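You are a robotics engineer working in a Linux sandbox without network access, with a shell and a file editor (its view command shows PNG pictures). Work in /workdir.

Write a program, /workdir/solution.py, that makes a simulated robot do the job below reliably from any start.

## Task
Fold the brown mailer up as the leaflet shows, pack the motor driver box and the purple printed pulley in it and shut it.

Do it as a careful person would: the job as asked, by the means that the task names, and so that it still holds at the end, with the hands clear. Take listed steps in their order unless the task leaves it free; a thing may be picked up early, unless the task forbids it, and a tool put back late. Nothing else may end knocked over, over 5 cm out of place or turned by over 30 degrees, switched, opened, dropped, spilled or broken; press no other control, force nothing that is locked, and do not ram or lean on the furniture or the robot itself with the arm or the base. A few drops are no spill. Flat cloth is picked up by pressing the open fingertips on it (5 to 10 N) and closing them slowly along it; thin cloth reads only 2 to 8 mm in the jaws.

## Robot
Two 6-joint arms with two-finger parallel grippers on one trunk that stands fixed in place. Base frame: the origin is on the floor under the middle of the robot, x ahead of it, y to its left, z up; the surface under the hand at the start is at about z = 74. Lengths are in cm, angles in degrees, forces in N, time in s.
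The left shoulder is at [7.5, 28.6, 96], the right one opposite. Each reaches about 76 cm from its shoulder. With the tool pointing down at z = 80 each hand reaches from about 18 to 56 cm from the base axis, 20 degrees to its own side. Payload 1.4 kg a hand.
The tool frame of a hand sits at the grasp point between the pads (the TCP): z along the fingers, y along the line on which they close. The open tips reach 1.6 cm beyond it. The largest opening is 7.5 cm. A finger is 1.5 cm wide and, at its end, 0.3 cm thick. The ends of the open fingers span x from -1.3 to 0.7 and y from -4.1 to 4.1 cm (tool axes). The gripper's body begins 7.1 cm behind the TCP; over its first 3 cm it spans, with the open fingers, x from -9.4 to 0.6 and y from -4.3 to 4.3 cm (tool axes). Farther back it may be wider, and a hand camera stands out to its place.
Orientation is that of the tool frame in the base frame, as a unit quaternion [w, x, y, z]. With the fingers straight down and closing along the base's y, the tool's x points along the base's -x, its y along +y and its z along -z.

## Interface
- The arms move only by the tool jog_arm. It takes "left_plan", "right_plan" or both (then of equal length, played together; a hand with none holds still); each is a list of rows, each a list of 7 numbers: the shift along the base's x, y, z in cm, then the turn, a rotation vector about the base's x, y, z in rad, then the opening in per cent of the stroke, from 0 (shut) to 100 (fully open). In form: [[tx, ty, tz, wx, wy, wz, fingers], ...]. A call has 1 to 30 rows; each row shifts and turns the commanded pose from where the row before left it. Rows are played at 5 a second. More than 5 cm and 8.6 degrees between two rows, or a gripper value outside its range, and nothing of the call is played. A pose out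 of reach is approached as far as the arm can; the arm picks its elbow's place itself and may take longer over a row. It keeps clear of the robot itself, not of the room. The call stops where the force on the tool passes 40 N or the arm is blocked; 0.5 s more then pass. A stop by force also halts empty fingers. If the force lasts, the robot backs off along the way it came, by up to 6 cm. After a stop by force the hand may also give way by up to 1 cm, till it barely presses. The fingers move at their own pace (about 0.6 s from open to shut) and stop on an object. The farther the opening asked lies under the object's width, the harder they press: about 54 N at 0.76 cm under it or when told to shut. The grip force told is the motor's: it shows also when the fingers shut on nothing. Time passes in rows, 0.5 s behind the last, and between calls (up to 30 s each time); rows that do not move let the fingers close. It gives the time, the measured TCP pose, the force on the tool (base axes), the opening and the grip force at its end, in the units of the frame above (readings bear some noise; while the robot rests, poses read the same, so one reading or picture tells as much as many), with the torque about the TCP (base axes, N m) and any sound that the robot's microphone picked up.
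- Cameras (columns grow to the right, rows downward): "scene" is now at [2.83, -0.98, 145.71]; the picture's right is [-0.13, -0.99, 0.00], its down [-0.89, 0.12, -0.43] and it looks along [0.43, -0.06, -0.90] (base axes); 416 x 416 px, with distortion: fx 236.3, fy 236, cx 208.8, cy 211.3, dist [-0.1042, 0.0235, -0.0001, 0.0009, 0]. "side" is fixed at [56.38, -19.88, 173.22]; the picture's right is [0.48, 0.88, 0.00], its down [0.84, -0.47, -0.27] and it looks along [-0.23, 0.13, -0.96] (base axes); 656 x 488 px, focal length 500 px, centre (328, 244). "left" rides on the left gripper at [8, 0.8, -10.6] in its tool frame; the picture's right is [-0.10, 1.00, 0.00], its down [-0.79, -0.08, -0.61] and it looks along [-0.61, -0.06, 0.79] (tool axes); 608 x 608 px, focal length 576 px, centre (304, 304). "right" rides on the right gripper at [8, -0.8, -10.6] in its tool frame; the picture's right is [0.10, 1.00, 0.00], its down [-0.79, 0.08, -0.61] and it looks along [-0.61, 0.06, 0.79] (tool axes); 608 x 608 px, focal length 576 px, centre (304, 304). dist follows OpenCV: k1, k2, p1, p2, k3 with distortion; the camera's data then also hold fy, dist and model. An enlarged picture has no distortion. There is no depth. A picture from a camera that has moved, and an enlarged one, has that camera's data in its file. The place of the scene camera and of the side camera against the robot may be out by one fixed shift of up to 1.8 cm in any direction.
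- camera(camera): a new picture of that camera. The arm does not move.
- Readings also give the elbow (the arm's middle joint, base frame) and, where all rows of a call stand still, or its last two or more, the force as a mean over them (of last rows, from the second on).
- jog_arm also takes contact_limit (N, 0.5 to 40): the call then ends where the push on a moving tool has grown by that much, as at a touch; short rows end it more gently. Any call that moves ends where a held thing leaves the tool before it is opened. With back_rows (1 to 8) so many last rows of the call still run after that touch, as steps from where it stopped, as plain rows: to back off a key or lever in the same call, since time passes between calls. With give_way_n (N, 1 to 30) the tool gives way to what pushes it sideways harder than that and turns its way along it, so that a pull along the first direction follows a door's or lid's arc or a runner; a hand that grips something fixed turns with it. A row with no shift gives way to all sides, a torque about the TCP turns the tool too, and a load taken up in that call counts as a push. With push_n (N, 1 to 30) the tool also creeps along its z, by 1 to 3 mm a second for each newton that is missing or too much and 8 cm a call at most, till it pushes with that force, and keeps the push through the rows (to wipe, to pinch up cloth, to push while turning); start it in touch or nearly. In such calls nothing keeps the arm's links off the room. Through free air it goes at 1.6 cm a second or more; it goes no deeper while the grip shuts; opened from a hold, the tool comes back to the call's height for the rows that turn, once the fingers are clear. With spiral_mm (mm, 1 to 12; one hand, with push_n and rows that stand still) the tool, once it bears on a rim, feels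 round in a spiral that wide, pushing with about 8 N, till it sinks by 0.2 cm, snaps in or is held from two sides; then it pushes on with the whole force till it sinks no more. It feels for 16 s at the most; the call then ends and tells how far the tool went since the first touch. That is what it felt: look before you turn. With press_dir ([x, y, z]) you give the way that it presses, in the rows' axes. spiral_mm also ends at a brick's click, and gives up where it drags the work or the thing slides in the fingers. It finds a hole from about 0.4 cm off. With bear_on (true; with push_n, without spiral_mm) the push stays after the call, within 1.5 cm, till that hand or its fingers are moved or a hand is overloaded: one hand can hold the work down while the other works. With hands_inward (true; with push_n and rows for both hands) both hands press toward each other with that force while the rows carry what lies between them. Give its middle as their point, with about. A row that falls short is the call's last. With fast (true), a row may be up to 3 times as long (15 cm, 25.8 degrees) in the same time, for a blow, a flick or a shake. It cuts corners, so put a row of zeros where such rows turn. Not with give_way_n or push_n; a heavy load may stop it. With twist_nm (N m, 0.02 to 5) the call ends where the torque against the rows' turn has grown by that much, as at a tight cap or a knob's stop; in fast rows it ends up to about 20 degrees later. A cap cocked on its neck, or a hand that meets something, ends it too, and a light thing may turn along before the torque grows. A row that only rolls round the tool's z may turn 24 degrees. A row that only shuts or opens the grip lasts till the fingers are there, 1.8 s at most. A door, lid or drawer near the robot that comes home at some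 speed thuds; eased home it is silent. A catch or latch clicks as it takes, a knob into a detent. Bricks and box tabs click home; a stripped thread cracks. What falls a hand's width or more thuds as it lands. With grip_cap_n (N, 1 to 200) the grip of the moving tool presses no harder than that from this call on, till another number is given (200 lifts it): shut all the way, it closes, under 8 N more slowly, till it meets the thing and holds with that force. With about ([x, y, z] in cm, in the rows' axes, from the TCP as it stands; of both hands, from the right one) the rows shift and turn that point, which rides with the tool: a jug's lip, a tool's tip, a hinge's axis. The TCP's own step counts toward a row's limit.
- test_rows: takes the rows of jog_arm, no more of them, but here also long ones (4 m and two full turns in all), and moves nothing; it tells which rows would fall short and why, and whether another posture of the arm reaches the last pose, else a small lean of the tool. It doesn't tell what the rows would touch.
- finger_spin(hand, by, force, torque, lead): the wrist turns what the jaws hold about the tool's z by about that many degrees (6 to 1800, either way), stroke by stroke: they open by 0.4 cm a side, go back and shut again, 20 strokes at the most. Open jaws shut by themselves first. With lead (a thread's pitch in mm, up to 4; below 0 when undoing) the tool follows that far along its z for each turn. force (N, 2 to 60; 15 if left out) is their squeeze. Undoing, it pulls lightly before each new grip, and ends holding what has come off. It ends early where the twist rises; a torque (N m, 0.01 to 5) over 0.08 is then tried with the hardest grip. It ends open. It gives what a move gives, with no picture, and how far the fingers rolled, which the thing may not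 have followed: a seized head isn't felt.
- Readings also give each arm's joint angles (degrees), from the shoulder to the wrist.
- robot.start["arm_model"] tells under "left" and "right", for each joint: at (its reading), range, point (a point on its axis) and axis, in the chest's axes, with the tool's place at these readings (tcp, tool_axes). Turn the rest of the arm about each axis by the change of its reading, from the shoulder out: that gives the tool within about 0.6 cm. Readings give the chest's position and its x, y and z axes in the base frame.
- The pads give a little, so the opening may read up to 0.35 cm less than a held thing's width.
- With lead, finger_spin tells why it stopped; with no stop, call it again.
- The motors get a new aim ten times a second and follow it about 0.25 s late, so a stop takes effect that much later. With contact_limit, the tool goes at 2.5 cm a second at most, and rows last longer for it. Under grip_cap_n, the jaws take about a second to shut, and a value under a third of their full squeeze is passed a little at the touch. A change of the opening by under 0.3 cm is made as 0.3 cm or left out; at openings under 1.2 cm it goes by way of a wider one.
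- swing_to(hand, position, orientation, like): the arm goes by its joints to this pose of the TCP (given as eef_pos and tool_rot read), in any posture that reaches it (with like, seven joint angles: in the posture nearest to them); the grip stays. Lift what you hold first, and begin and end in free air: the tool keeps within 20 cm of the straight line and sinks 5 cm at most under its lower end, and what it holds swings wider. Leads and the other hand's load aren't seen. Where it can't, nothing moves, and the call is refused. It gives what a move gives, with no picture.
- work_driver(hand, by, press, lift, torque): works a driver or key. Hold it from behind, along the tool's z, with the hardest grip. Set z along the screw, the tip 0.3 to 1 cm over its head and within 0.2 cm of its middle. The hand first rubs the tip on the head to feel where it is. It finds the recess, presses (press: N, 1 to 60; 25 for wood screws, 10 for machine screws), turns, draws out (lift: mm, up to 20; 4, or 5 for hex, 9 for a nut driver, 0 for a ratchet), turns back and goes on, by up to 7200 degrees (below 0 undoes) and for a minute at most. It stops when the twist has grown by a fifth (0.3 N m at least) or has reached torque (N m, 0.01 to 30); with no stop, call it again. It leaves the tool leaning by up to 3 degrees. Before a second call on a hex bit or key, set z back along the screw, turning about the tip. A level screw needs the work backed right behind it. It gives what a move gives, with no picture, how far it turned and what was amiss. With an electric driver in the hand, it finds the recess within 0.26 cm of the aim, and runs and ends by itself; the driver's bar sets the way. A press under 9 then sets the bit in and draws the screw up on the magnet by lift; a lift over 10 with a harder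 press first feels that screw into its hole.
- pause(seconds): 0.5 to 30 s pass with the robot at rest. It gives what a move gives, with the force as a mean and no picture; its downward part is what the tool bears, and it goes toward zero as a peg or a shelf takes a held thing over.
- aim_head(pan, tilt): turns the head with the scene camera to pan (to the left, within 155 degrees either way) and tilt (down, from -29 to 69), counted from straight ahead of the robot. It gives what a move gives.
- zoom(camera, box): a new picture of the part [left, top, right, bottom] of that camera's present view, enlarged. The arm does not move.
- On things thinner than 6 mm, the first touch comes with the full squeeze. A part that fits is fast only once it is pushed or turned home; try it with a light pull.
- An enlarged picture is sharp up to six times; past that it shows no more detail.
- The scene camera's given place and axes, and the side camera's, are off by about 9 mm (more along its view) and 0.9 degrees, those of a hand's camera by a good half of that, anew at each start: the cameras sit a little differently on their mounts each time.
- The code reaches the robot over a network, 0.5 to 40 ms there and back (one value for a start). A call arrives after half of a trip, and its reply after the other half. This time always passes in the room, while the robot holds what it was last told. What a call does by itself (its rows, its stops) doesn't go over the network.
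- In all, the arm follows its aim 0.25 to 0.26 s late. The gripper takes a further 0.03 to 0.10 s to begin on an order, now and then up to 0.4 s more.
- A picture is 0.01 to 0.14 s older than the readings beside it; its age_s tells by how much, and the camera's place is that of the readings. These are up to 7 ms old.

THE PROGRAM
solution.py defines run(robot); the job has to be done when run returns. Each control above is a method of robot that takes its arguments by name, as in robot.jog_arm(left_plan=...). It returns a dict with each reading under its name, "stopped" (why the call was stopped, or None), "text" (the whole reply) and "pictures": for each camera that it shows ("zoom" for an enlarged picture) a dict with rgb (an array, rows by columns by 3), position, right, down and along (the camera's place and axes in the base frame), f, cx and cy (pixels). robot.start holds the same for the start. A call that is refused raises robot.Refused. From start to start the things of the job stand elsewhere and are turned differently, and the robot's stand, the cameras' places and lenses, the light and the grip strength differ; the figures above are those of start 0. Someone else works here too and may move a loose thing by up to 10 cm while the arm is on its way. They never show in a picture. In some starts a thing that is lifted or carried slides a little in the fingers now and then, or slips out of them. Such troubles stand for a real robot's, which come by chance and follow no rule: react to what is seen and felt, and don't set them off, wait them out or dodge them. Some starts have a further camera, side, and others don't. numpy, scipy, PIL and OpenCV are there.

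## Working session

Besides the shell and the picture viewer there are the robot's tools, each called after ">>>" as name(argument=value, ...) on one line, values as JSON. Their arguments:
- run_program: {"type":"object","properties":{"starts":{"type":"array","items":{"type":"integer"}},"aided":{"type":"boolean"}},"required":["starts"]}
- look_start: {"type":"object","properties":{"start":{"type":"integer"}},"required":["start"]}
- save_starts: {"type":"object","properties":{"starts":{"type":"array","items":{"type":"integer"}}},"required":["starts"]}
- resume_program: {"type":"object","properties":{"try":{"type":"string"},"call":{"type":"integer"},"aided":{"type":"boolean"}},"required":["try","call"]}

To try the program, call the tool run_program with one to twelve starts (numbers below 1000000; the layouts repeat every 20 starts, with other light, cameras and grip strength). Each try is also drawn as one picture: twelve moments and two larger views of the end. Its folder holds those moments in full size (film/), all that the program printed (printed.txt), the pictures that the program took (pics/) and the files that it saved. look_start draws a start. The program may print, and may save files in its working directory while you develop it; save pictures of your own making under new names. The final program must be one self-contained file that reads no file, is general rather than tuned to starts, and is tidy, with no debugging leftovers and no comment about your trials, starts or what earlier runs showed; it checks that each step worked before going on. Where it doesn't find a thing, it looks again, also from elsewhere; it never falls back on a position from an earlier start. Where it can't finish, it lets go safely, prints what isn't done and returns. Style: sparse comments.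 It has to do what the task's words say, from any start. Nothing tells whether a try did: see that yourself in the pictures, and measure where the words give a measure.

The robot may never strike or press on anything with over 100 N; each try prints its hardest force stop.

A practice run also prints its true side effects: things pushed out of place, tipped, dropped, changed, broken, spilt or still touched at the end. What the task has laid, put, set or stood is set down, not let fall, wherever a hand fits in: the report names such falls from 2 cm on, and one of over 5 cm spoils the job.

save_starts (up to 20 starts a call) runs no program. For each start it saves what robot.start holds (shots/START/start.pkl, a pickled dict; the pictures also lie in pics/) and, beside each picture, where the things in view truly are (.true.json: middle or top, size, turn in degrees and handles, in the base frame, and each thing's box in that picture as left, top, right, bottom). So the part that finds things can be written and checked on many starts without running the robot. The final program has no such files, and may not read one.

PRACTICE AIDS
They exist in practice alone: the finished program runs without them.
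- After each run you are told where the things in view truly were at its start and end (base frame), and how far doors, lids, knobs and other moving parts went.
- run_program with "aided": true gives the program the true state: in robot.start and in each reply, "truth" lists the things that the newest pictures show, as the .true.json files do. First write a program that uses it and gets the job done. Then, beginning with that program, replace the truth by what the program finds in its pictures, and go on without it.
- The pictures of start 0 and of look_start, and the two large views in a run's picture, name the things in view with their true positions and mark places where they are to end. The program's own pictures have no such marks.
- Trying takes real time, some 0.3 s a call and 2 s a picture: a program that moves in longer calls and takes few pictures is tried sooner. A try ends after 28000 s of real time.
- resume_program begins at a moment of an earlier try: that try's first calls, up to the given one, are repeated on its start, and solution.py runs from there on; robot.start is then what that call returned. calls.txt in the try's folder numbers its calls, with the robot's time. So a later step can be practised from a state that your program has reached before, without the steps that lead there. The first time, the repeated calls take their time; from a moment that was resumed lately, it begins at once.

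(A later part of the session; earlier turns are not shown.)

```bash
cd /workdir; cat src/fold.py; cat src/card.py
```

```text
from job import *

WORK_X = 33.5
FRONT_GRIP = rot(Y, -90) @ tool(-90, 0, 35)


class Folding(Job):
    def pressing(self, side, u, v, z=0.0, force=(0, 0, 0), gap=OPEN, place=None):
        return (place or self.card.place).pose(side, (u, v, THICK + z), tool(-90, 0, 35), gap, (0.6, 0, 1.6), force)

    def hold(self, side, u, v, force=16, gap=OPEN):
        """Presses the blank on the table with the open fingertips."""
        self.approach(side, lambda: self.pressing(side, u, v, 2, gap=gap), 8)
        self.go(side, self.pressing(side, u, v, gap=gap), self.pressing(side, u, v, 0, (0, 0, -force), gap), step=1.0)
        self.look()

    def release(self, *sides):
        here = {side: self.arms.read(side)._replace(gap=self.arms.aim[side].gap) for side in sides}
        self.both({side: [pose, shifted(pose, 4 * Z)] for side, pose in here.items()})

    def lies_square(self):
        place = self.card.place
        return 23.4 < place.origin[0] < 31.3 and abs(place.origin[1] - self.lane) < 4 and abs(place.yaw) < 7

    def square_up(self):
        """Drags the blank under both hands till it lies straight and within reach."""
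        for _ in range(5):
            if self.lies_square():
                return
            for side in NAME:
                self.hold(side, 6, 11, 10, 3.5)
            place = self.card.place
            goal = Place(np.clip(place.origin[0], 26, 28.8), self.lane, 0)
            way = goal.origin - place.origin
            paths = {side: [] for side in NAME}
            for side in NAME:
                pull = goal.point(6, 11 * side) - place.point(6, 11 * side)
                pull = 4 * pull / max(np.linalg.norm(pull), 2) * vec(1, side, 1)
                for k in (0.33, 0.67, 1):
                    on_way = Place(*(place.origin + k * way)[:2], (1 - k) * place.yaw)
                    paths[side].append(self.pressing(side, 6, 11, 0, pull - 10 * Z, 3.5, on_way))
            self.both(paths, step=1.2, turn=3)
            self.card = self.card.changed((*way[:2], -place.yaw))
            self.release(*NAME)
            self.park()
            self.look()
        raise Failed("the blank could not be laid straight")

    def pry_wing(self, held):
        """Lifts the wing's edge off the table by the friction of one fingertip; False if that slipped."""
        side, ref = self.lead, (0, 2.25, 1.6)

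        def poses(out, z, push=0.0, down=0):
            against = self.card.place.R @ vec(0, 0.45 * push * side, -24)
            return {side: self.at(side, (17.7, 13.1 + out, z), (0, 15, 0), 4.5, ref, (0, -push, -down)), -side: pushing(-side, held, against)}

        def slipped():
            return self.tip(side, ref)[1] < 8.8

        self.travel(side, poses(1.5, 2)[side], 6)
        self.both(poses(1.3, 0, 0, 4), step=0.6)
        self.both(poses(0, 0, 4, 6), step=0.6)
        self.both(poses(0, 0, 19, 3), step=0.6)
        start, z, height = self.tip(side, ref)[2], 1.0, 0.0
        for _ in range(7):
            if height > 2.6 or slipped():
                break
            self.both(poses(0, z, np.interp(height, (1.3, 2.3), (19, 12))), step=0.4)
            height = self.tip(side, ref)[2] - start
            z += np.clip(0.6 * (2.8 - height), 0.3, 0.6)
        lifted = not slipped()
        self.both(poses(1.3, max(height, 2)), step=1.2)
        return lifted

    def on_wing(self, back, lid, wing, gap=0.0, steep=0.0, out=0.0, card=None):
        """The leading hand's grip on its wing when the creases stand at these angles."""
        card = (card or self.card).bent(("back", back), ("lid", lid), (("wing", self.lead), wing))
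        return card.pose(("wing", self.lead), self.lead, (17.8, 10.8, 0), tool(0, 90, -steep), gap, (0, 0, out))

    def pinch_wing(self):
        def pose(v, z, gap, force=None):
            return self.at(self.lead, (17.8, v, z), (0, 42, 0), gap, (0, gap / 2 + 0.3, 1.6), force)

        self.travel(self.lead, pose(14.7, 2, 5), 4)
        self.go(self.lead, pose(14.4, 0.1, 5, (0, 0, -2)), pose(11.5, 0.1, 5, (0, -1, -1)), pose(9.6, 0.3, 4), step=0.8)
        self.go(self.lead, pose(9.4, 0.5, 2), pose(9.2, 0.6, 1), step=1.0, rest=2)
        self.go(self.lead, self.on_wing(0, 0, 48), rest=4)

    def take_wing(self):
        side = self.lead
        for _ in range(5):
            self.square_up()
            self.hold(-side, 16.5, 5, 24)
            if self.lies_square():
                held = self.pressing(-side, 16.5, 5)
                if self.pry_wing(held) or self.pry_wing(held):
                    self.release(-side)
                    self.hold(-side, 2.8, 2, gap=2.5)
                    self.pinch_wing()
                    if self.pinches_card(side):
                        return
                    self.arms.grip(side, 4)
                self.go(side, self.at(side, (17.8, 17, 6), (0, 25, 0), 4), step=2.5)
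            self.release(-side)
            self.look()
        raise Failed("the lid's wing could not be lifted")

    def slide_to_work(self):
        """Bends the lid and the back wall up by the wing, and draws the blank to where it is folded."""
        side = self.lead
        self.go(side, *(self.on_wing(back, 0, wing) for back, wing in ((15, 45), (30, 42), (48, 40))), self.on_wing(78, 0, 38, steep=22))
        self.go(side, self.on_wing(45, 0, 38, steep=10), step=2.5)
        self.release(-side)
        self.go(-side, self.pressing(-side, 3, 20, 8), step=4)
        start, goal = self.card, Card(WORK_X, self.lane, 0)
        way = np.r_[(goal.place.origin - start.place.origin)[:2], -start.place.yaw]
        self.go(side, *(self.on_wing(45, 0, 38, steep=10, card=start.changed(way * k)) for k in (0.5, 1)), turn=4)
        self.card = goal.bent((("wing", side), 26))
        self.go(side, self.on_wing(33, 0, 28, steep=10))
        self.go(side, self.on_wing(33, 0, 28, 4, 10), rest=2)
        self.go(side, self.on_wing(33, 0, 28, 4, 10, 6), step=2.5)
        if self.look(("back", 30))[0] < 16 or np.linalg.norm(self.card.place.origin - goal.place.origin) > 4:
            raise Failed("the back wall did not come up with the wing")

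    def press_back(self):
        """Pushes the back wall over and presses it far enough down to make it stand upright by itself."""
        side, rest = self.lead, self.card.angles["back"]

        def pose(angle, radius, v, behind, angles, force=0.0):
            at = (WALL_U + radius * cos(angle) + behind * sin(angle), v, THICK / 2 + radius * sin(angle) - behind * cos(angle))
            return self.at(side, at, angles, force=(0, 0, -force))

        rise = (rest, 18, 5.2, 3.5, (0, 50, 20)), (50, 18.3, 5.2, 2.5, (0, 50, 15)), (70, 18.5, 5.2, 1.5, (0, 48, 10))
        self.go(side, pose(rest, 18, 17, 3.5, (0, 50, 20)), step=4)
        self.go(side, *(pose(*way) for way in rise if way[0] >= rest), pose(90, 18, 5.2, 0.7, (0, 45, 0)), step=2.5)
        self.go(side, pose(105, 16, 5, 0.5, (0, 40, 0)), pose(122, 13, 5, 0.3, (0, 38, 0)), step=2)
        self.go(side, pose(130, 11, 5, 0.2, (-45, 20, 15)), pose(134, 8, 4, 0.2, (-90, 0, 20)), pose(137, 5.4, 3, 0.2, (-90, 0, 20)), turn=7.5)
        for angle, force in ((145, 8), (151, 13), (155, 16), (157, 19), (158, 22), (159, 26), (160, 30)):
            self.go(side, pose(angle, 5.4, 3, 0.14, (-90, 0, 20), force), step=1.0, rest=1)
            u, _, z = self.tip(side)
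            if np.degrees(np.arctan2(z - 0.2, u - WALL_U)) > 159:
                break
        self.go(side, pose(150, 5.4, 3, 0.14, (-90, 0, 20)), pose(135, 7, 4, 0.5, (-90, 0, 20)), pose(128, 11, 5, 0.5, (-45, 20, 15)),
                pose(115, 15, 5, 1, (0, 40, 0)), pose(95, 17, 5, 2, (0, 42, 0)), pose(80, 18, 5, 3, (0, 45, 0)), pose(80, 18, 17, 3, (0, 45, 0)),
                step=2.5, turn=7.5)

    def raise_back(self):
        side = self.lead
        for _ in range(3):
            self.hold(-side, 0, 19)
            self.press_back()
            self.release(-side)
            self.park(-side)
            self.card = self.card.bent(*((("back ear", s), -29) for s in NAME), ("lid", 3))
            self.look(("back", 91))
            self.look(("lid", self.card.angles["lid"]), (("wing", side), 26))
            if self.card.angles["back"] + self.card.angles["lid"] / 2 > 78:
                return
        raise Failed("the back wall would not stand")

    def on_front(self, side, front, base=0.0, gap=0.0, out=0.0, aside=0.0, force=0.0):
        card = self.card.bent(("base", base), ("front", front))
        return pushing(side, card.pose("front", side, (-7.4, 5.9, -aside), FRONT_GRIP, gap, (0, 0, 1.6 + out)), -force * Z)

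    def raise_front(self):
        """The leading hand tips the blank back by its wing, so that the other can pinch the front wall and fold it."""
        side, other = self.lead, -self.lead
        for _ in range(3):
            back, lid, wing = (self.card.angles[crease] for crease in ("back", "lid", ("wing", side)))
            self.go(side, self.on_wing(back, lid, wing, 6, 45, 7), step=4)
            self.go(side, self.on_wing(back, lid, wing, 6, 45), step=2)
            self.go(side, self.on_wing(back, lid, wing, 0, 45), rest=4)
            if self.pinches_card(side):
                break
            self.arms.grip(side, 6)
            self.go(side, self.on_wing(back, lid, wing, 6, 45, 7), step=3)
            self.look(("back", back), (("wing", side), wing))
        else:
            raise Failed("the upright lid could not be taken by its wing")

        def grip(back, wing=30.0, gap=0.0, out=0.0):
            return self.on_wing(back, lid - 3, wing, gap, 45, out)

        slope = back - 47
        self.go(side, grip(slope + 16, 35), step=2)
        for _ in range(5):
            self.go(side, grip(slope, 40), step=2, rest=3)
            self.card = self.card.bent(("back", slope), (("wing", side), 40))
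            base, = self.look(("base", 32))
            if 27 < base < 42:
                self.travel(other, self.on_front(other, 65 - base, base, OPEN, 7, 1.2), 18)
                self.go(other, self.on_front(other, 65 - base, base, OPEN, 0, 1.2), step=2)
                self.go(other, self.on_front(other, 65 - base, base, 3, 0, 0.5), self.on_front(other, 65 - base, base), rest=4)
                if self.pinches_card(other):
                    break
                self.arms.grip(other, 3)
                self.go(other, self.on_front(other, 65 - base, base, 3, 7), step=3)
            slope += np.clip(base - 34, -12, 12)
        else:
            raise Failed("the front wall could not be pinched")
        self.both({other: [self.on_front(other, 60, 18), self.on_front(other, 92)], side: [grip(slope + 16), grip(87)]}, turn=5)
        self.go(other, self.on_front(other, 89, force=6))
        self.card = self.card.bent(("base", 0), ("back", 84), ("front", 87), (("wing", side), 30), *((("back ear", s), -20) for s in NAME))
        self.look()
        self.go(side, grip(87, 0), grip(90, -20))
        self.go(side, grip(85, 0))
        self.go(side, grip(85, 0, 4), rest=2)
        self.go(side, grip(85, 0, 4, 7), step=3)
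        self.card = self.card.bent((("wing", side), 0))
        if self.look(("front", 87))[0] < 65 or not self.pinches_card(other):
            raise Failed("the front wall is not held upright")
from core import *

THICK = 0.28
WALL_U, SIDE_V, EAR_V, WING_V = 5.39, 9.33, 9.0, 8.2
HEIGHT, LID_U, TUCK_U, TOP_V, INNER_V, EDGE_V = 5.88, 11.28, 21.73, 15.21, 15.87, 21.38


def blank_panels():
    """name: (parent, a point of its crease, the way it extends from there, outline), all in the flat blank."""
    def both(half):
        return half + [(u, -v) for u, v in half[::-1]]

    def across(half):
        return half + [(-u, v) for u, v in half[::-1]]

    notch = [(-11.23 + 1.12 * cos(a), 1.12 * sin(a)) for a in (15, 45, 70, 90)]
    corner = [(24.9 + 2.2 * sin(a), 5.5 + 2.2 * cos(a)) for a in (0, 30, 60, 90)]
    ear = [(5.71, 9.0), (5.71, 13.4), (6.1, 13.82), (9.47, 13.82), (10.87, 11.38), (11.05, 9.0)]
    wing = [(11.58, 8.2), (11.72, 8.97), (12.05, 9.7), (12.68, 10.62), (13.6, 11.5), (16.0, 13.1), (19.35, 13.1), (21.1, 8.2)]
    panels = {"base": (None, (WALL_U, 0), (-1, 0), both([(-WALL_U, SIDE_V), (WALL_U, SIDE_V)])),
              "front": ("base", (-WALL_U, 0), (-1, 0), both(notch + [(-11.23, EAR_V), (-WALL_U, EAR_V)])),
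              "back": (None, (WALL_U, 0), (1, 0), both([(WALL_U, EAR_V), (LID_U, EAR_V)])),
              "lid": ("back", (LID_U, 0), (1, 0), both([(LID_U, WING_V), (TUCK_U, WING_V)])),
              "tuck": ("lid", (TUCK_U, 0), (1, 0), both([(TUCK_U, 7.7)] + corner))}
    for s in NAME:
        for name, parent, v, outline in (
                ("front ear", "front", EAR_V, [(-u, v) for u, v in ear]), ("back ear", "back", EAR_V, ear),
                ("wing", "lid", WING_V, wing),
                ("outer", "base", SIDE_V, across([(WALL_U, SIDE_V), (5.53, 9.83), (5.53, TOP_V)])),
                ("top", ("outer", s), TOP_V, across([(5.09, TOP_V), (5.07, INNER_V)])),
                ("inner", ("top", s), INNER_V, across([(5.07, INNER_V), (4.76, EDGE_V), (3.95, EDGE_V), (3.7, 21.62),
                                                       (1.95, 21.62), (1.7, EDGE_V)]))):
            panels[name, s] = (parent, (0, s * v), (0, s), [(u, s * v) for u, v in outline])
    return panels


PANELS = blank_panels()
SLOTS = [[(a * u, s * v) for u, v in ((1.67, 8.34), (3.97, 8.34), (3.97, 8.85), (1.67, 8.85))] for a in (1, -1) for s in NAME]


def inside(outline, uv):
    a = np.array(outline)
    b = np.roll(a, -1, 0)
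    u, v = uv[:, :1], uv[:, 1:2]
    crossing = a[:, 0] + (v - a[:, 1]) * (b[:, 0] - a[:, 0]) / (b[:, 1] - a[:, 1] + 1e-12)
    return (((a[:, 1] > v) != (b[:, 1] > v)) & (u < crossing)).sum(1) % 2 == 1


def rim_points():
    """Points along the panels' rims: panel, place, outward normal, and the panel beyond (-1 at a cut edge)."""
    rows = []
    loops = [(i, p[3]) for i, p in enumerate(PANELS.values())] + [(0, slot) for slot in SLOTS]
    for k, (i, loop) in enumerate(loops):
        for a, b in zip(np.array(loop), np.roll(loop, -1, 0)):
            length = np.linalg.norm(b - a)
            normal = vec(b[1] - a[1], a[0] - b[0]) / length
            if inside(loop, ((a + b) / 2 + 0.02 * normal)[None])[0] != (k >= len(PANELS)):
                normal = -normal
            n = int(np.ceil(length / 0.6))
            rows += [[i, *(a + (b - a) * (j + 0.5) / n), *normal] for j in range(n)]
    rows = np.array(rows)
    beyond = np.full(len(rows), -1)
    probe = rows[:, 1:3] + 0.03 * rows[:, 3:5]
    for i, panel in enumerate(PANELS.values()):
        beyond[inside(panel[3], probe) & (rows[:, 0] != i)] = i
    return rows[:, 0].astype(int), rows[:, 1:3], rows[:, 3:5], beyond


RIM_PANEL, RIM_AT, RIM_OUT, RIM_BEYOND = rim_points()


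class Card:
    """The mailer as it stands: its place, the slope of the base and the back wall, and the angle of each other crease."""

    def __init__(self, x, y, yaw, angles=None):
        self.place, self.angles = Place(x, y, yaw), {name: (angles or {}).get(name, 0.0) for name in PANELS}
        frames = {None: (self.place.R, self.place.origin + THICK / 2 * Z)}
        for name, (parent, at, out, _) in PANELS.items():
            R, t = frames[parent]
            turn = rot(vec(out[1], -out[0], 0), self.angles[name])
            frames[name] = (R @ turn, t + R @ (vec(*at, 0) - turn @ vec(*at, 0)))
        self.R, self.t = (np.array([frames[name][k] for name in PANELS]) for k in (0, 1))

    def changed(self, by=(0, 0, 0), angles=None):
        x, y = self.place.origin[:2]
        return Card(x + by[0], y + by[1], self.place.yaw + by[2], {**self.angles, **(angles or {})})

    def bent(self, *pairs):
        return self.changed(angles=dict(pairs))

    def frame(self, panel):
        i = list(PANELS).index(panel)
        return Pose(self.t[i], self.R[i], 0.0)

    def pose(self, panel, side, at, R, gap=0.0, ref=(0, 0, 1.6)):
        """A hand's pose on a panel, written as for the left hand on the flat blank."""
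        pose = Pose(vec(*at) - R @ vec(*ref), R, gap)
        return carried(mirrored(pose) if side == RIGHT else pose, self.frame(panel))

    def points(self, panel, uvz):
        return np.einsum("nij,nj->ni", self.R[panel], uvz) + self.t[panel]

    def outlines(self):
        return [np.array(panel[3]) @ R[:, :2].T + t for panel, R, t in zip(PANELS.values(), self.R, self.t)]

    def hits(self, eye, points):
        """For each ray from the eye through a point, and each panel: how far along the ray it is met (inf if not)."""
        out = np.full((len(points), len(PANELS)), np.inf)
        for i, panel in enumerate(PANELS.values()):
            o, d = (eye - self.t[i]) @ self.R[i], (points - eye) @ self.R[i]
            along = -o[2] / (d[:, 2] + 1e-12)
            met = inside(panel[3], o[:2] + d[:, :2] * along[:, None]) & (along > 0)
            out[met, i] = along[met]
        return out
```

```bash
cd /workdir; cat src/sides.py; cat src/pack.py; cat dev/tools.py
```

```text
from fold import *

BOX_X = 36.5


class Sides(Folding):
    def steady(self, roll=0.0, force=6):
        """Sets the box on the table, or lifts its far side, with the hand that holds it."""
        side, place = self.holder, self.stand
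        pose = carried(self.grip, Pose(place.origin, place.R, 0.0))
        pivot, turn = place.point(0, side * SIDE_V), rot(place.R[:, 0], -side * roll)
        self.go(side, pushing(side, Pose(pivot + turn @ (pose.p - pivot), turn @ pose.R, 0.0), -force * Z), turn=4)

    def settle(self):
        self.steady(force=1)
        self.steady()
        self.card = Card(*self.stand.origin[:2], 0, self.card.angles)
        self.look()

    def set_box(self):
        side = self.holder = -self.lead
        wall = Card(0, 0, 0, {"front": 89})
        pose = wall.pose("front", side, (-7.0, self.tip(side)[1], 0), FRONT_GRIP)
        self.grip, self.stand = shifted(pose, -TABLE * Z), Place(BOX_X, self.lane, 0)
        self.settle()

    def behind_ear(self, side, wall, angle, angles, shift=(0, 0, 0)):
        ear, u = (wall + " ear", side), WALL_U + 1.7
        frame = self.card.bent((ear, angle)).frame(ear)
        at = self.card.place.local(frame.p + frame.R @ vec(-u if wall == "front" else u, side * (EAR_V + 3.8), -0.5))
        return self.at(side, at * vec(1, side, 1) + shift, angles)

    def sweep_ear(self, side, wall, angles, way):
        def pose(angle, shift=(0, 0, 0)):
            return self.behind_ear(side, wall, angle, angles, shift)

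        self.travel(side, pose(way[0], (0, 6, 3)), 7)
        self.go(side, pose(way[0]), step=2.5)
        self.go(side, *map(pose, way[1:-1]), step=2)
        self.go(side, pose(way[-1]), step=1.0, rest=1)
        self.go(side, *(pose(angle) for angle in (120, 85) if angle < way[-1]), pose(70, (0, 3, 4)), step=2.5)

    def fold_ears(self, side):
        ears = ("back ear", side), ("front ear", side)
        for _ in range(3):
            back, front = (self.card.angles[ear] for ear in ears)
            if back < 25:
                self.sweep_ear(side, "back", (0, 58, 8), (-55, -10, 30, 65, 95))
            if back < 68:
                self.sweep_ear(side, "back", (-90, -28, 31), (25, 70, 105, 135, 170))
            if front < 68:
                self.sweep_ear(side, "front", (-90, 0, 35), (-25, 10, 45, 80, 110, 135, 166))
            self.go(side, self.at(side, (-1, 24, 9), (0, 45, 15)), step=4, turn=7.5)
            if min(self.look(*((ear, 82) for ear in ears))) >= 68:
                return
        raise Failed(f"the {NAME[side]} ears would not stay folded")

    def nudge_back(self, side):
        """Sets the back wall upright, or its ear would bar the side wall's roll."""
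        def pose(u, v):
            return self.at(side, (u, v, 13), (0, 52, 2))

        for u in (4.6, 4.0, 3.4):
            back, lid = self.card.angles["back"], self.card.angles["lid"]
            behind = WALL_U + HEIGHT * cos(back) + 7.3 * cos(back + lid) / sin(back + lid) + 2.6
            self.go(side, pose(0, 20), pose(behind, 19), pose(behind, 6), step=3)
            self.go(side, pose(u, 6), step=1, rest=1)
            self.go(side, pose(behind, 6), pose(behind, 19), pose(0, 22), step=3)
            if self.look(("back", 90))[0] > 84:
                return

    def beside(self, side, v, z, tilt, pitch, gap=0.0, force=None):
        """Across a side wall; v and z place the inner finger's tip."""
        return self.at(side, (-0.5, v, z), (0, tilt, pitch), gap, (0, -gap / 2, 1.6), force)

    def raise_side(self, side):
        def behind(angle, tilt, pitch):
            return self.beside(side, SIDE_V + 10.8 * cos(angle) + 0.5 * sin(angle), 0.14 + 10.8 * sin(angle) - 0.5 * cos(angle), tilt, pitch)

        for roll in (12, 14, 16):
            self.go(side, self.beside(side, 23.5, 2.5, 52, 5), step=3)
            self.steady(roll, 0)
            self.go(side, self.beside(side, 23, 0.5, 52, 5), self.beside(side, 19.8, 0.5, 52, 5))
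            self.steady()
            if self.look((("outer", side), 5))[0] < 20:
                self.go(side, behind(20, 55, 5), behind(40, 50, 10))
            self.go(side, behind(52, 45, 16), behind(65, 38, 22))
            self.go(side, behind(78, 30, 26), behind(90, 20, 26), step=1.2)
            self.card = self.card.bent((("top", side), 7), (("inner", side), 6))
            if self.look((("outer", side), 80))[0] > 55:
                self.card = self.card.bent((("back ear", side), 89), (("front ear", side), 89))
                return
            self.card = self.card.bent((("top", side), 0), (("inner", side), 0))
            self.go(side, self.beside(side, 23.5, 11, 40, 15), step=3)
        raise Failed(f"the {NAME[side]} side wall could not be raised")

    def roll_side(self, side, again):
        """The inner finger rolls the inner wall over and down while the outer finger backs the outer wall."""
        def over(angle, gap):
            return self.beside(side, SIDE_V - 5 * sin(angle) + 0.2 * cos(angle), 6 + 5 * cos(angle) + 0.2 * sin(angle), 20, 26, gap)

        def down(angle, tilt):
            v, z = 8.67 - 4.3 * cos(angle) - 0.14 * sin(angle), 6 - 4.3 * sin(angle)
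            return self.beside(side, v, z, tilt, 26, (9.5 - v) / cos(tilt) + (6 - z) * max(0, -sin(tilt)))

        def astride(z, tilt, gap):
            return self.beside(side, 9.47 - gap * cos(tilt) - (6 - z) * sin(tilt), z, tilt, 26, gap)

        if again:
            self.go(side, self.beside(side, 15, 11, 20, 26, 5.8), self.beside(side, 15, 7, 20, 26, 5.8), step=3, turn=7.5)
            self.go(side, self.beside(side, 9.5, 7.6, 20, 26, 5.8), self.beside(side, 7, 7.2, 20, 26, 5.8), over(85, 5.8), step=0.8)
        else:
            self.go(side, over(10, 1), over(35, 5.8), over(60, 5.8), over(85, 5.8), step=0.8)
        self.go(side, down(10, 15), down(30, 5), down(50, -5), step=0.8)
        self.go(side, shifted(down(62, -12), -0.8 * Z), step=0.8, rest=1)
        z = self.tip(side)[2] - 0.2
        self.go(side, astride(z, -12, 3.0), step=0.8)
        self.go(side, astride(z + 0.3, -12, 1.25), step=1.0, rest=4)
        self.go(side, astride(z - 0.6, -5, 1.25), step=1.0, turn=0.8, rest=2)
        self.go(side, astride(z - 1.2, 3, 1.25), step=1.0, turn=0.8, rest=2)
        self.go(side, self.beside(side, 7, 1.8, 0, 26, 4), rest=1)
        self.go(side, self.beside(side, 7, 9, 0, 26, 4), step=3)

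    def seat_side(self, side, clicks):
        """Presses on the wall's top till both tabs have clicked into their slots."""
        def pose(z, force=0):
            return self.at(side, (-0.8, 8.8, z), (-90, 0, 12), 3.0, force=(0, 0, -force))

        self.go(side, pose(9), step=3, turn=7.5)
        self.go(side, pose(6.3), step=1.5)
        for force in (10, 18, 26):
            self.go(side, pose(6.1, force), step=1.0, rest=1)
            if self.arms.clicks >= clicks + 2:
                break
        self.go(side, pose(6.3), pose(9))

    def lock_side(self, side):
        clicks = self.arms.clicks
        for attempt in range(3):
            self.roll_side(side, attempt > 0)
            self.card = self.card.bent((("top", side), 80), (("inner", side), 99))
            outer, = self.look((("outer", side), 90))
            if self.arms.clicks < clicks + 2 and outer > 66:
                self.seat_side(side, clicks)
            if self.arms.clicks > clicks:
                self.card = self.card.bent((("outer", side), 90))
                return self.look()
        raise Failed(f"the {NAME[side]} side wall's tabs did not lock")

    def change_hands(self):
        """The free hand takes the box by its finished side wall, and the other lets go of the front wall."""
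        side, other = -self.holder, self.holder
        self.go(side, self.beside(side, 7, 9, 0, 48, 4), step=3, turn=7.5)
        self.go(side, self.beside(side, 7, 3.2, 0, 48, 4), step=2)
        self.go(side, self.beside(side, 9, 3.2, 0, 48), rest=5, grip_cap_n=30)
        if not 0.4 < self.arms.read(side).gap < 1.6:
            raise Failed("the finished side wall could not be gripped")
        self.holder, self.stand = side, Place(BOX_X + 1.3, self.lane, 0)
        self.grip = relative(self.arms.aim[side], Pose(self.card.place.origin, self.card.place.R, 0.0))
        here = self.arms.read(other)
        self.go(other, here._replace(gap=0.0))
        self.go(other, here._replace(gap=2.5), rest=2)
        self.go(other, shifted(here._replace(gap=2.5), 9 * Z), step=3)
        self.go(other, self.at(other, (-2, 22, 10), (-45, 20, 20)), step=4, turn=7.5)
        self.settle()
from sides import *

GRASP_Z, GRASP_PITCH, RESTING_U = 0.55, 26, 0.8


class Packing(Sides):
    def let_go_of_box(self):
        side = self.holder
        self.go(-side, self.at(-side, (-3, 22, 12), (0, 0, 20), OPEN), step=4, turn=7.5)
        self.steady(force=0)
        self.arms.grip(side, 3.5, grip_cap_n=200)
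        self.go(side, shifted(self.arms.aim[side], 8 * Z), step=3)
        self.go(side, self.at(side, (-3, 22, 12), (0, 0, 20), OPEN), step=4)

    def in_box(self, place):
        u, v, _ = self.card.place.local(place.origin)
        return abs(u) < WALL_U and abs(v) < SIDE_V

    def grasp_for(self, kind, place):
        """The grasp across the thing that leaves the arm most room."""
        side, options = kind.side, []
        yaws = np.arange(0, 360, 180 if kind is DRIVER else 15) + place.yaw
        if self.in_box(place):
            yaws = [max(yaws, key=lambda yaw: cos(yaw - self.card.place.yaw))]
        for yaw in yaws:
            gap = kind.width + 1.2 if self.in_box(place) else OPEN
            pose = Place(*place.origin[:2], yaw).pose(side, (-kind.ahead, 0, GRASP_Z), tool(0, 0, GRASP_PITCH), gap)
            room = min(joint_room(side, pose), joint_room(side, shifted(pose, 6 * Z)), 10 * stand_room(side, pose))
            options.append((min(room, 12) - 0.03 * abs(joints(side, pose)[0][5]), pose))
        return max(options, key=lambda option: option[0])[1]

    def holds(self, kind):
        return abs(self.arms.read(kind.side).gap - kind.width) < 0.7

    def seat_in_hand(self, kind):
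        """How far ahead of the fingertips the held thing is seen; None if it is not held."""
        hand = self.arms.read(kind.side)
        tip, ahead = hand.p + hand.R @ TIP, np.cross(hand.R[:, 1], Z)
        place = self.holds(kind) and spot(self.eyes.hand(kind.side), kind, tip - GRASP_Z * Z, 3)
        return (place.origin - tip) @ ahead if place else None

    def stand_by(self, side):
        hand = self.arms.aim[side]
        self.go(side, shifted(hand, max(0, TABLE + 10 - hand.p[2]) * vec(-0.1, 0, 1)), step=3)
        self.go(side, self.at(side, (-3, 22, 12), (0, 0, 20), hand.gap), step=4, turn=7.5)

    def pick(self, kind, place):
        """Grips the thing and gives its seat in the hand; None if it was not there."""
        side, pose = kind.side, self.grasp_for(kind, place)
        self.travel(side, shifted(pose, 4 * Z), 10)
        seen = spot(self.eyes.hand(side), kind, place.origin, 4)
        if not seen or np.linalg.norm(seen.origin - place.origin) > 2.5:
            return None
        turn = (seen.yaw - place.yaw + 90) % 180 - 90
        pose = carried(shifted(pose, -place.origin), Pose(seen.origin, rot(Z, turn), 0.0))
        self.go(side, shifted(pose, 3 * Z), pose, step=2)
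        self.arms.grip(side, 0.0, rest=7, grip_cap_n=16)
        self.load = kind
        return self.seat_in_hand(kind)

    def set_down(self):
        """Lowers whatever the hand still holds to the table, and lets it go."""
        side, gap = self.load.side, self.load.width + 1.2
        hand = self.arms.aim[side]
        if self.holds(self.load):
            self.arms.move({side: shifted(hand, (TABLE + GRASP_Z - (hand.p + hand.R @ TIP)[2]) * Z)}, step=1.0)
        self.arms.grip(side, gap, grip_cap_n=200)
        self.load = None

    def carry(self, kind, seat, height):
        """Takes the held thing into the box, unless it slides or slips on the way."""
        side = kind.side

        def pose(u, v, z):
            return self.at(side, (u, v, GRASP_Z + z), (0, 0, GRASP_PITCH))

        def firm():
            now = self.seat_in_hand(kind)
            note("seat", seat, now)
            return now is not None and abs(now - seat) < 0.8

        hand, beside = self.arms.aim[side], pose(-1.5, 17, height)
        self.go(side, shifted(hand, height * Z), beside, step=3, turn=7.5)
        self.look()
        if not firm():
            return
        u = RESTING_U - np.clip(seat, kind.ahead - 0.7, kind.ahead + 0.7)
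        self.go(side, pose(-1.5, 16, 7.8), pose(u - 0.9, 3.5, 7.8), step=2.5)
        if kind is DRIVER and not firm():
            return self.go(side, pose(u - 0.9, 3.5, 9), pose(-1.5, 17, 9), step=2.5)
        self.go(side, pose(u - 0.4, 3.5, 2), step=2)
        self.go(side, pose(u, 3.5, 0.4), step=0.6)

    def lies_well(self, kind, place):
        """In the box, and the driver box clear of where the tuck flap goes."""
        ahead, turn = self.card.place.local(place.origin)[0], place.yaw - self.card.place.yaw
        note("lies", self.card.place.local(place.origin), turn)
        return self.in_box(place) and (kind is PULLEY or ahead - 4 * abs(cos(turn)) - 2.4 * abs(sin(turn)) > -4.6 and ahead < 2.2)

    def pack(self, kind):
        for _ in range(7):
            self.look()
            place = self.find(kind)
            if self.lies_well(kind, place):
                return
            seat = self.pick(kind, place)
            if seat is not None:
                self.carry(kind, seat, 7.8 if self.in_box(place) else 2.5)
            if self.load:
                self.set_down()
            self.stand_by(kind.side)
        raise Failed(f"the {kind.name} could not be put in the mailer")
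from harness import *
from job import *
import job, geo
def true_angles():
    out={}
    for n,t in SPY[0].T.items():
        if 'now' not in t: continue
        w=n.split(); side={'left':LEFT,'right':RIGHT}.get(w[0]); r=' '.join(w[1:] if side else w)
        r={'front wall':'front','back wall':'back','tuck flap':'tuck','lid wing':'wing','outer wall':'outer','wall top':'top','inner wall':'inner'}.get(r,r)
        k=(r,side) if side else r
        if k in PANELS: out[k]=t['now']
    return out
def f1(v,n=1): return ','.join(f'{x:.{n}f}' for x in v)
class Dev:
    """mixin: logs each move, truth-based look"""
    loud=True
    def true_card(s):
        a,b=s.link; t=true_place(); o=b.point(*a.local(t.origin)); A=true_angles(); tilt=SPY[0].T['brown mailer']['tilt']
        if tilt>14 and A.get('front',0)<70: A['base']=tilt; A['back']=A.get('back',0)-tilt; o=o-rot(Z,t.yaw)[:,0]*WALL_U*(1-cos(tilt))
        return Card(o[0],o[1],t.yaw-a.yaw+b.yaw,A)
    def picture(s,point,half):
        s.view=super().picture(point,half); s.half=half; return s.view
    def look(s,*a):
        f=sys._getframe(1)
        while f.f_code.co_name in('stayed','approach'): f=f.f_back
        tag=f.f_code.co_name; prior=s.card.bent(*a); s.quality=0
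        try: return super().look(*a)
        finally:
            c=s.true_card(); v=s.view; os.makedirs('v',exist_ok=True); d=np.linalg.norm(c.place.origin-s.card.place.origin)
            pickle.dump((v.rgb.astype(np.uint8),v.f,v.centre,v.eye,v.axes,c,{k:tuple(s.arms.read(k)) for k in NAME},prior,s.card,a),open(f'v/{SPY[0].n:03d}_{tag}.pkl','wb'))
            off=[f'{geo.pname(k)}{s.card.angles[k]:.0f}/{x:.0f}' for k,x in c.angles.items() if abs(x-s.card.angles[k])>(6 if k in('back','lid','base','tuck') else 12)]
            odd=d>0.6 or s.quality<0.7 or s.half!=26
            log(f"{SPY[0].n} {'LOOK' if odd else 'look'} {tag} d{d:.1f} y{s.card.place.yaw-c.place.yaw:.0f} q{s.quality:.2f}",*(['wide'] if s.half!=26 else []),*off)
    def find(s,kind):
        p=super().find(kind); t=SPY[0].T[kind.name]; a,b=s.link; o=b.point(*a.local(vec(*t['centre'])))
        log(f"{SPY[0].n} find {kind.name[:5]} {f1(p.origin[:2])} off{f1((p.origin-o)[:2])} y{(p.yaw-t['yaw']+a.yaw-b.yaw+90)%180-90:.0f}"); return p
    def report(s,name,sides):
        a=s.arms; c=s.true_card(); R=s.card.place.R.T; out=[]
        for k in sides:
            r=a.read(k); p=r.p+r.R@(vec(0.6,-k*r.gap/2,1.6) if name[:4] in('fold','ente') else vec(*TIP)); F=R@vec(*a.now[NAME[k]+'_force'])
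            if name[:4] in('fold','ente'): T=c.frame('tuck'); out.append('r%.1f,%.1f'%tuple((T.R.T@(p-T.p)-(TUCK_U,0,0))[::2]))
            out.append(f"| {NAME[k][0]} {f1(c.place.local(p))} e{f1(R@a.lag(k))} r{f1(R@np.degrees(turn_between(a.aim[k].R,r.R)),0)} F{f1(F,0)} w{r.gap:.1f} {geo.contacts(k,r,c)}")
        truth(name,' '.join(out))
        with open('rec.pkl','ab') as f: pickle.dump((SPY[0].n,name,c,{k:tuple(a.read(k)) for k in NAME}),f)
    def both(s,goals,*a,**k):
        f=sys._getframe(1)
        if f.f_code.co_name=='go': f=f.f_back
        try: super().both(goals,*a,**k)
        finally:
            name=f.f_code.co_name
            if name in s.LOUD: s.report(f'{name[:6]}{f.f_lineno}',goals)
            if f'{name}{f.f_lineno}' in s.PICS or name in s.PICS: s.pic(name[:6])
    LOUD=(); PICS=()
    def pic(s,name,u=3,v=0,half=22,cams=('scene',)):
        t=true_place(); snap(name,t.point(u,v,3),half,cams)
```

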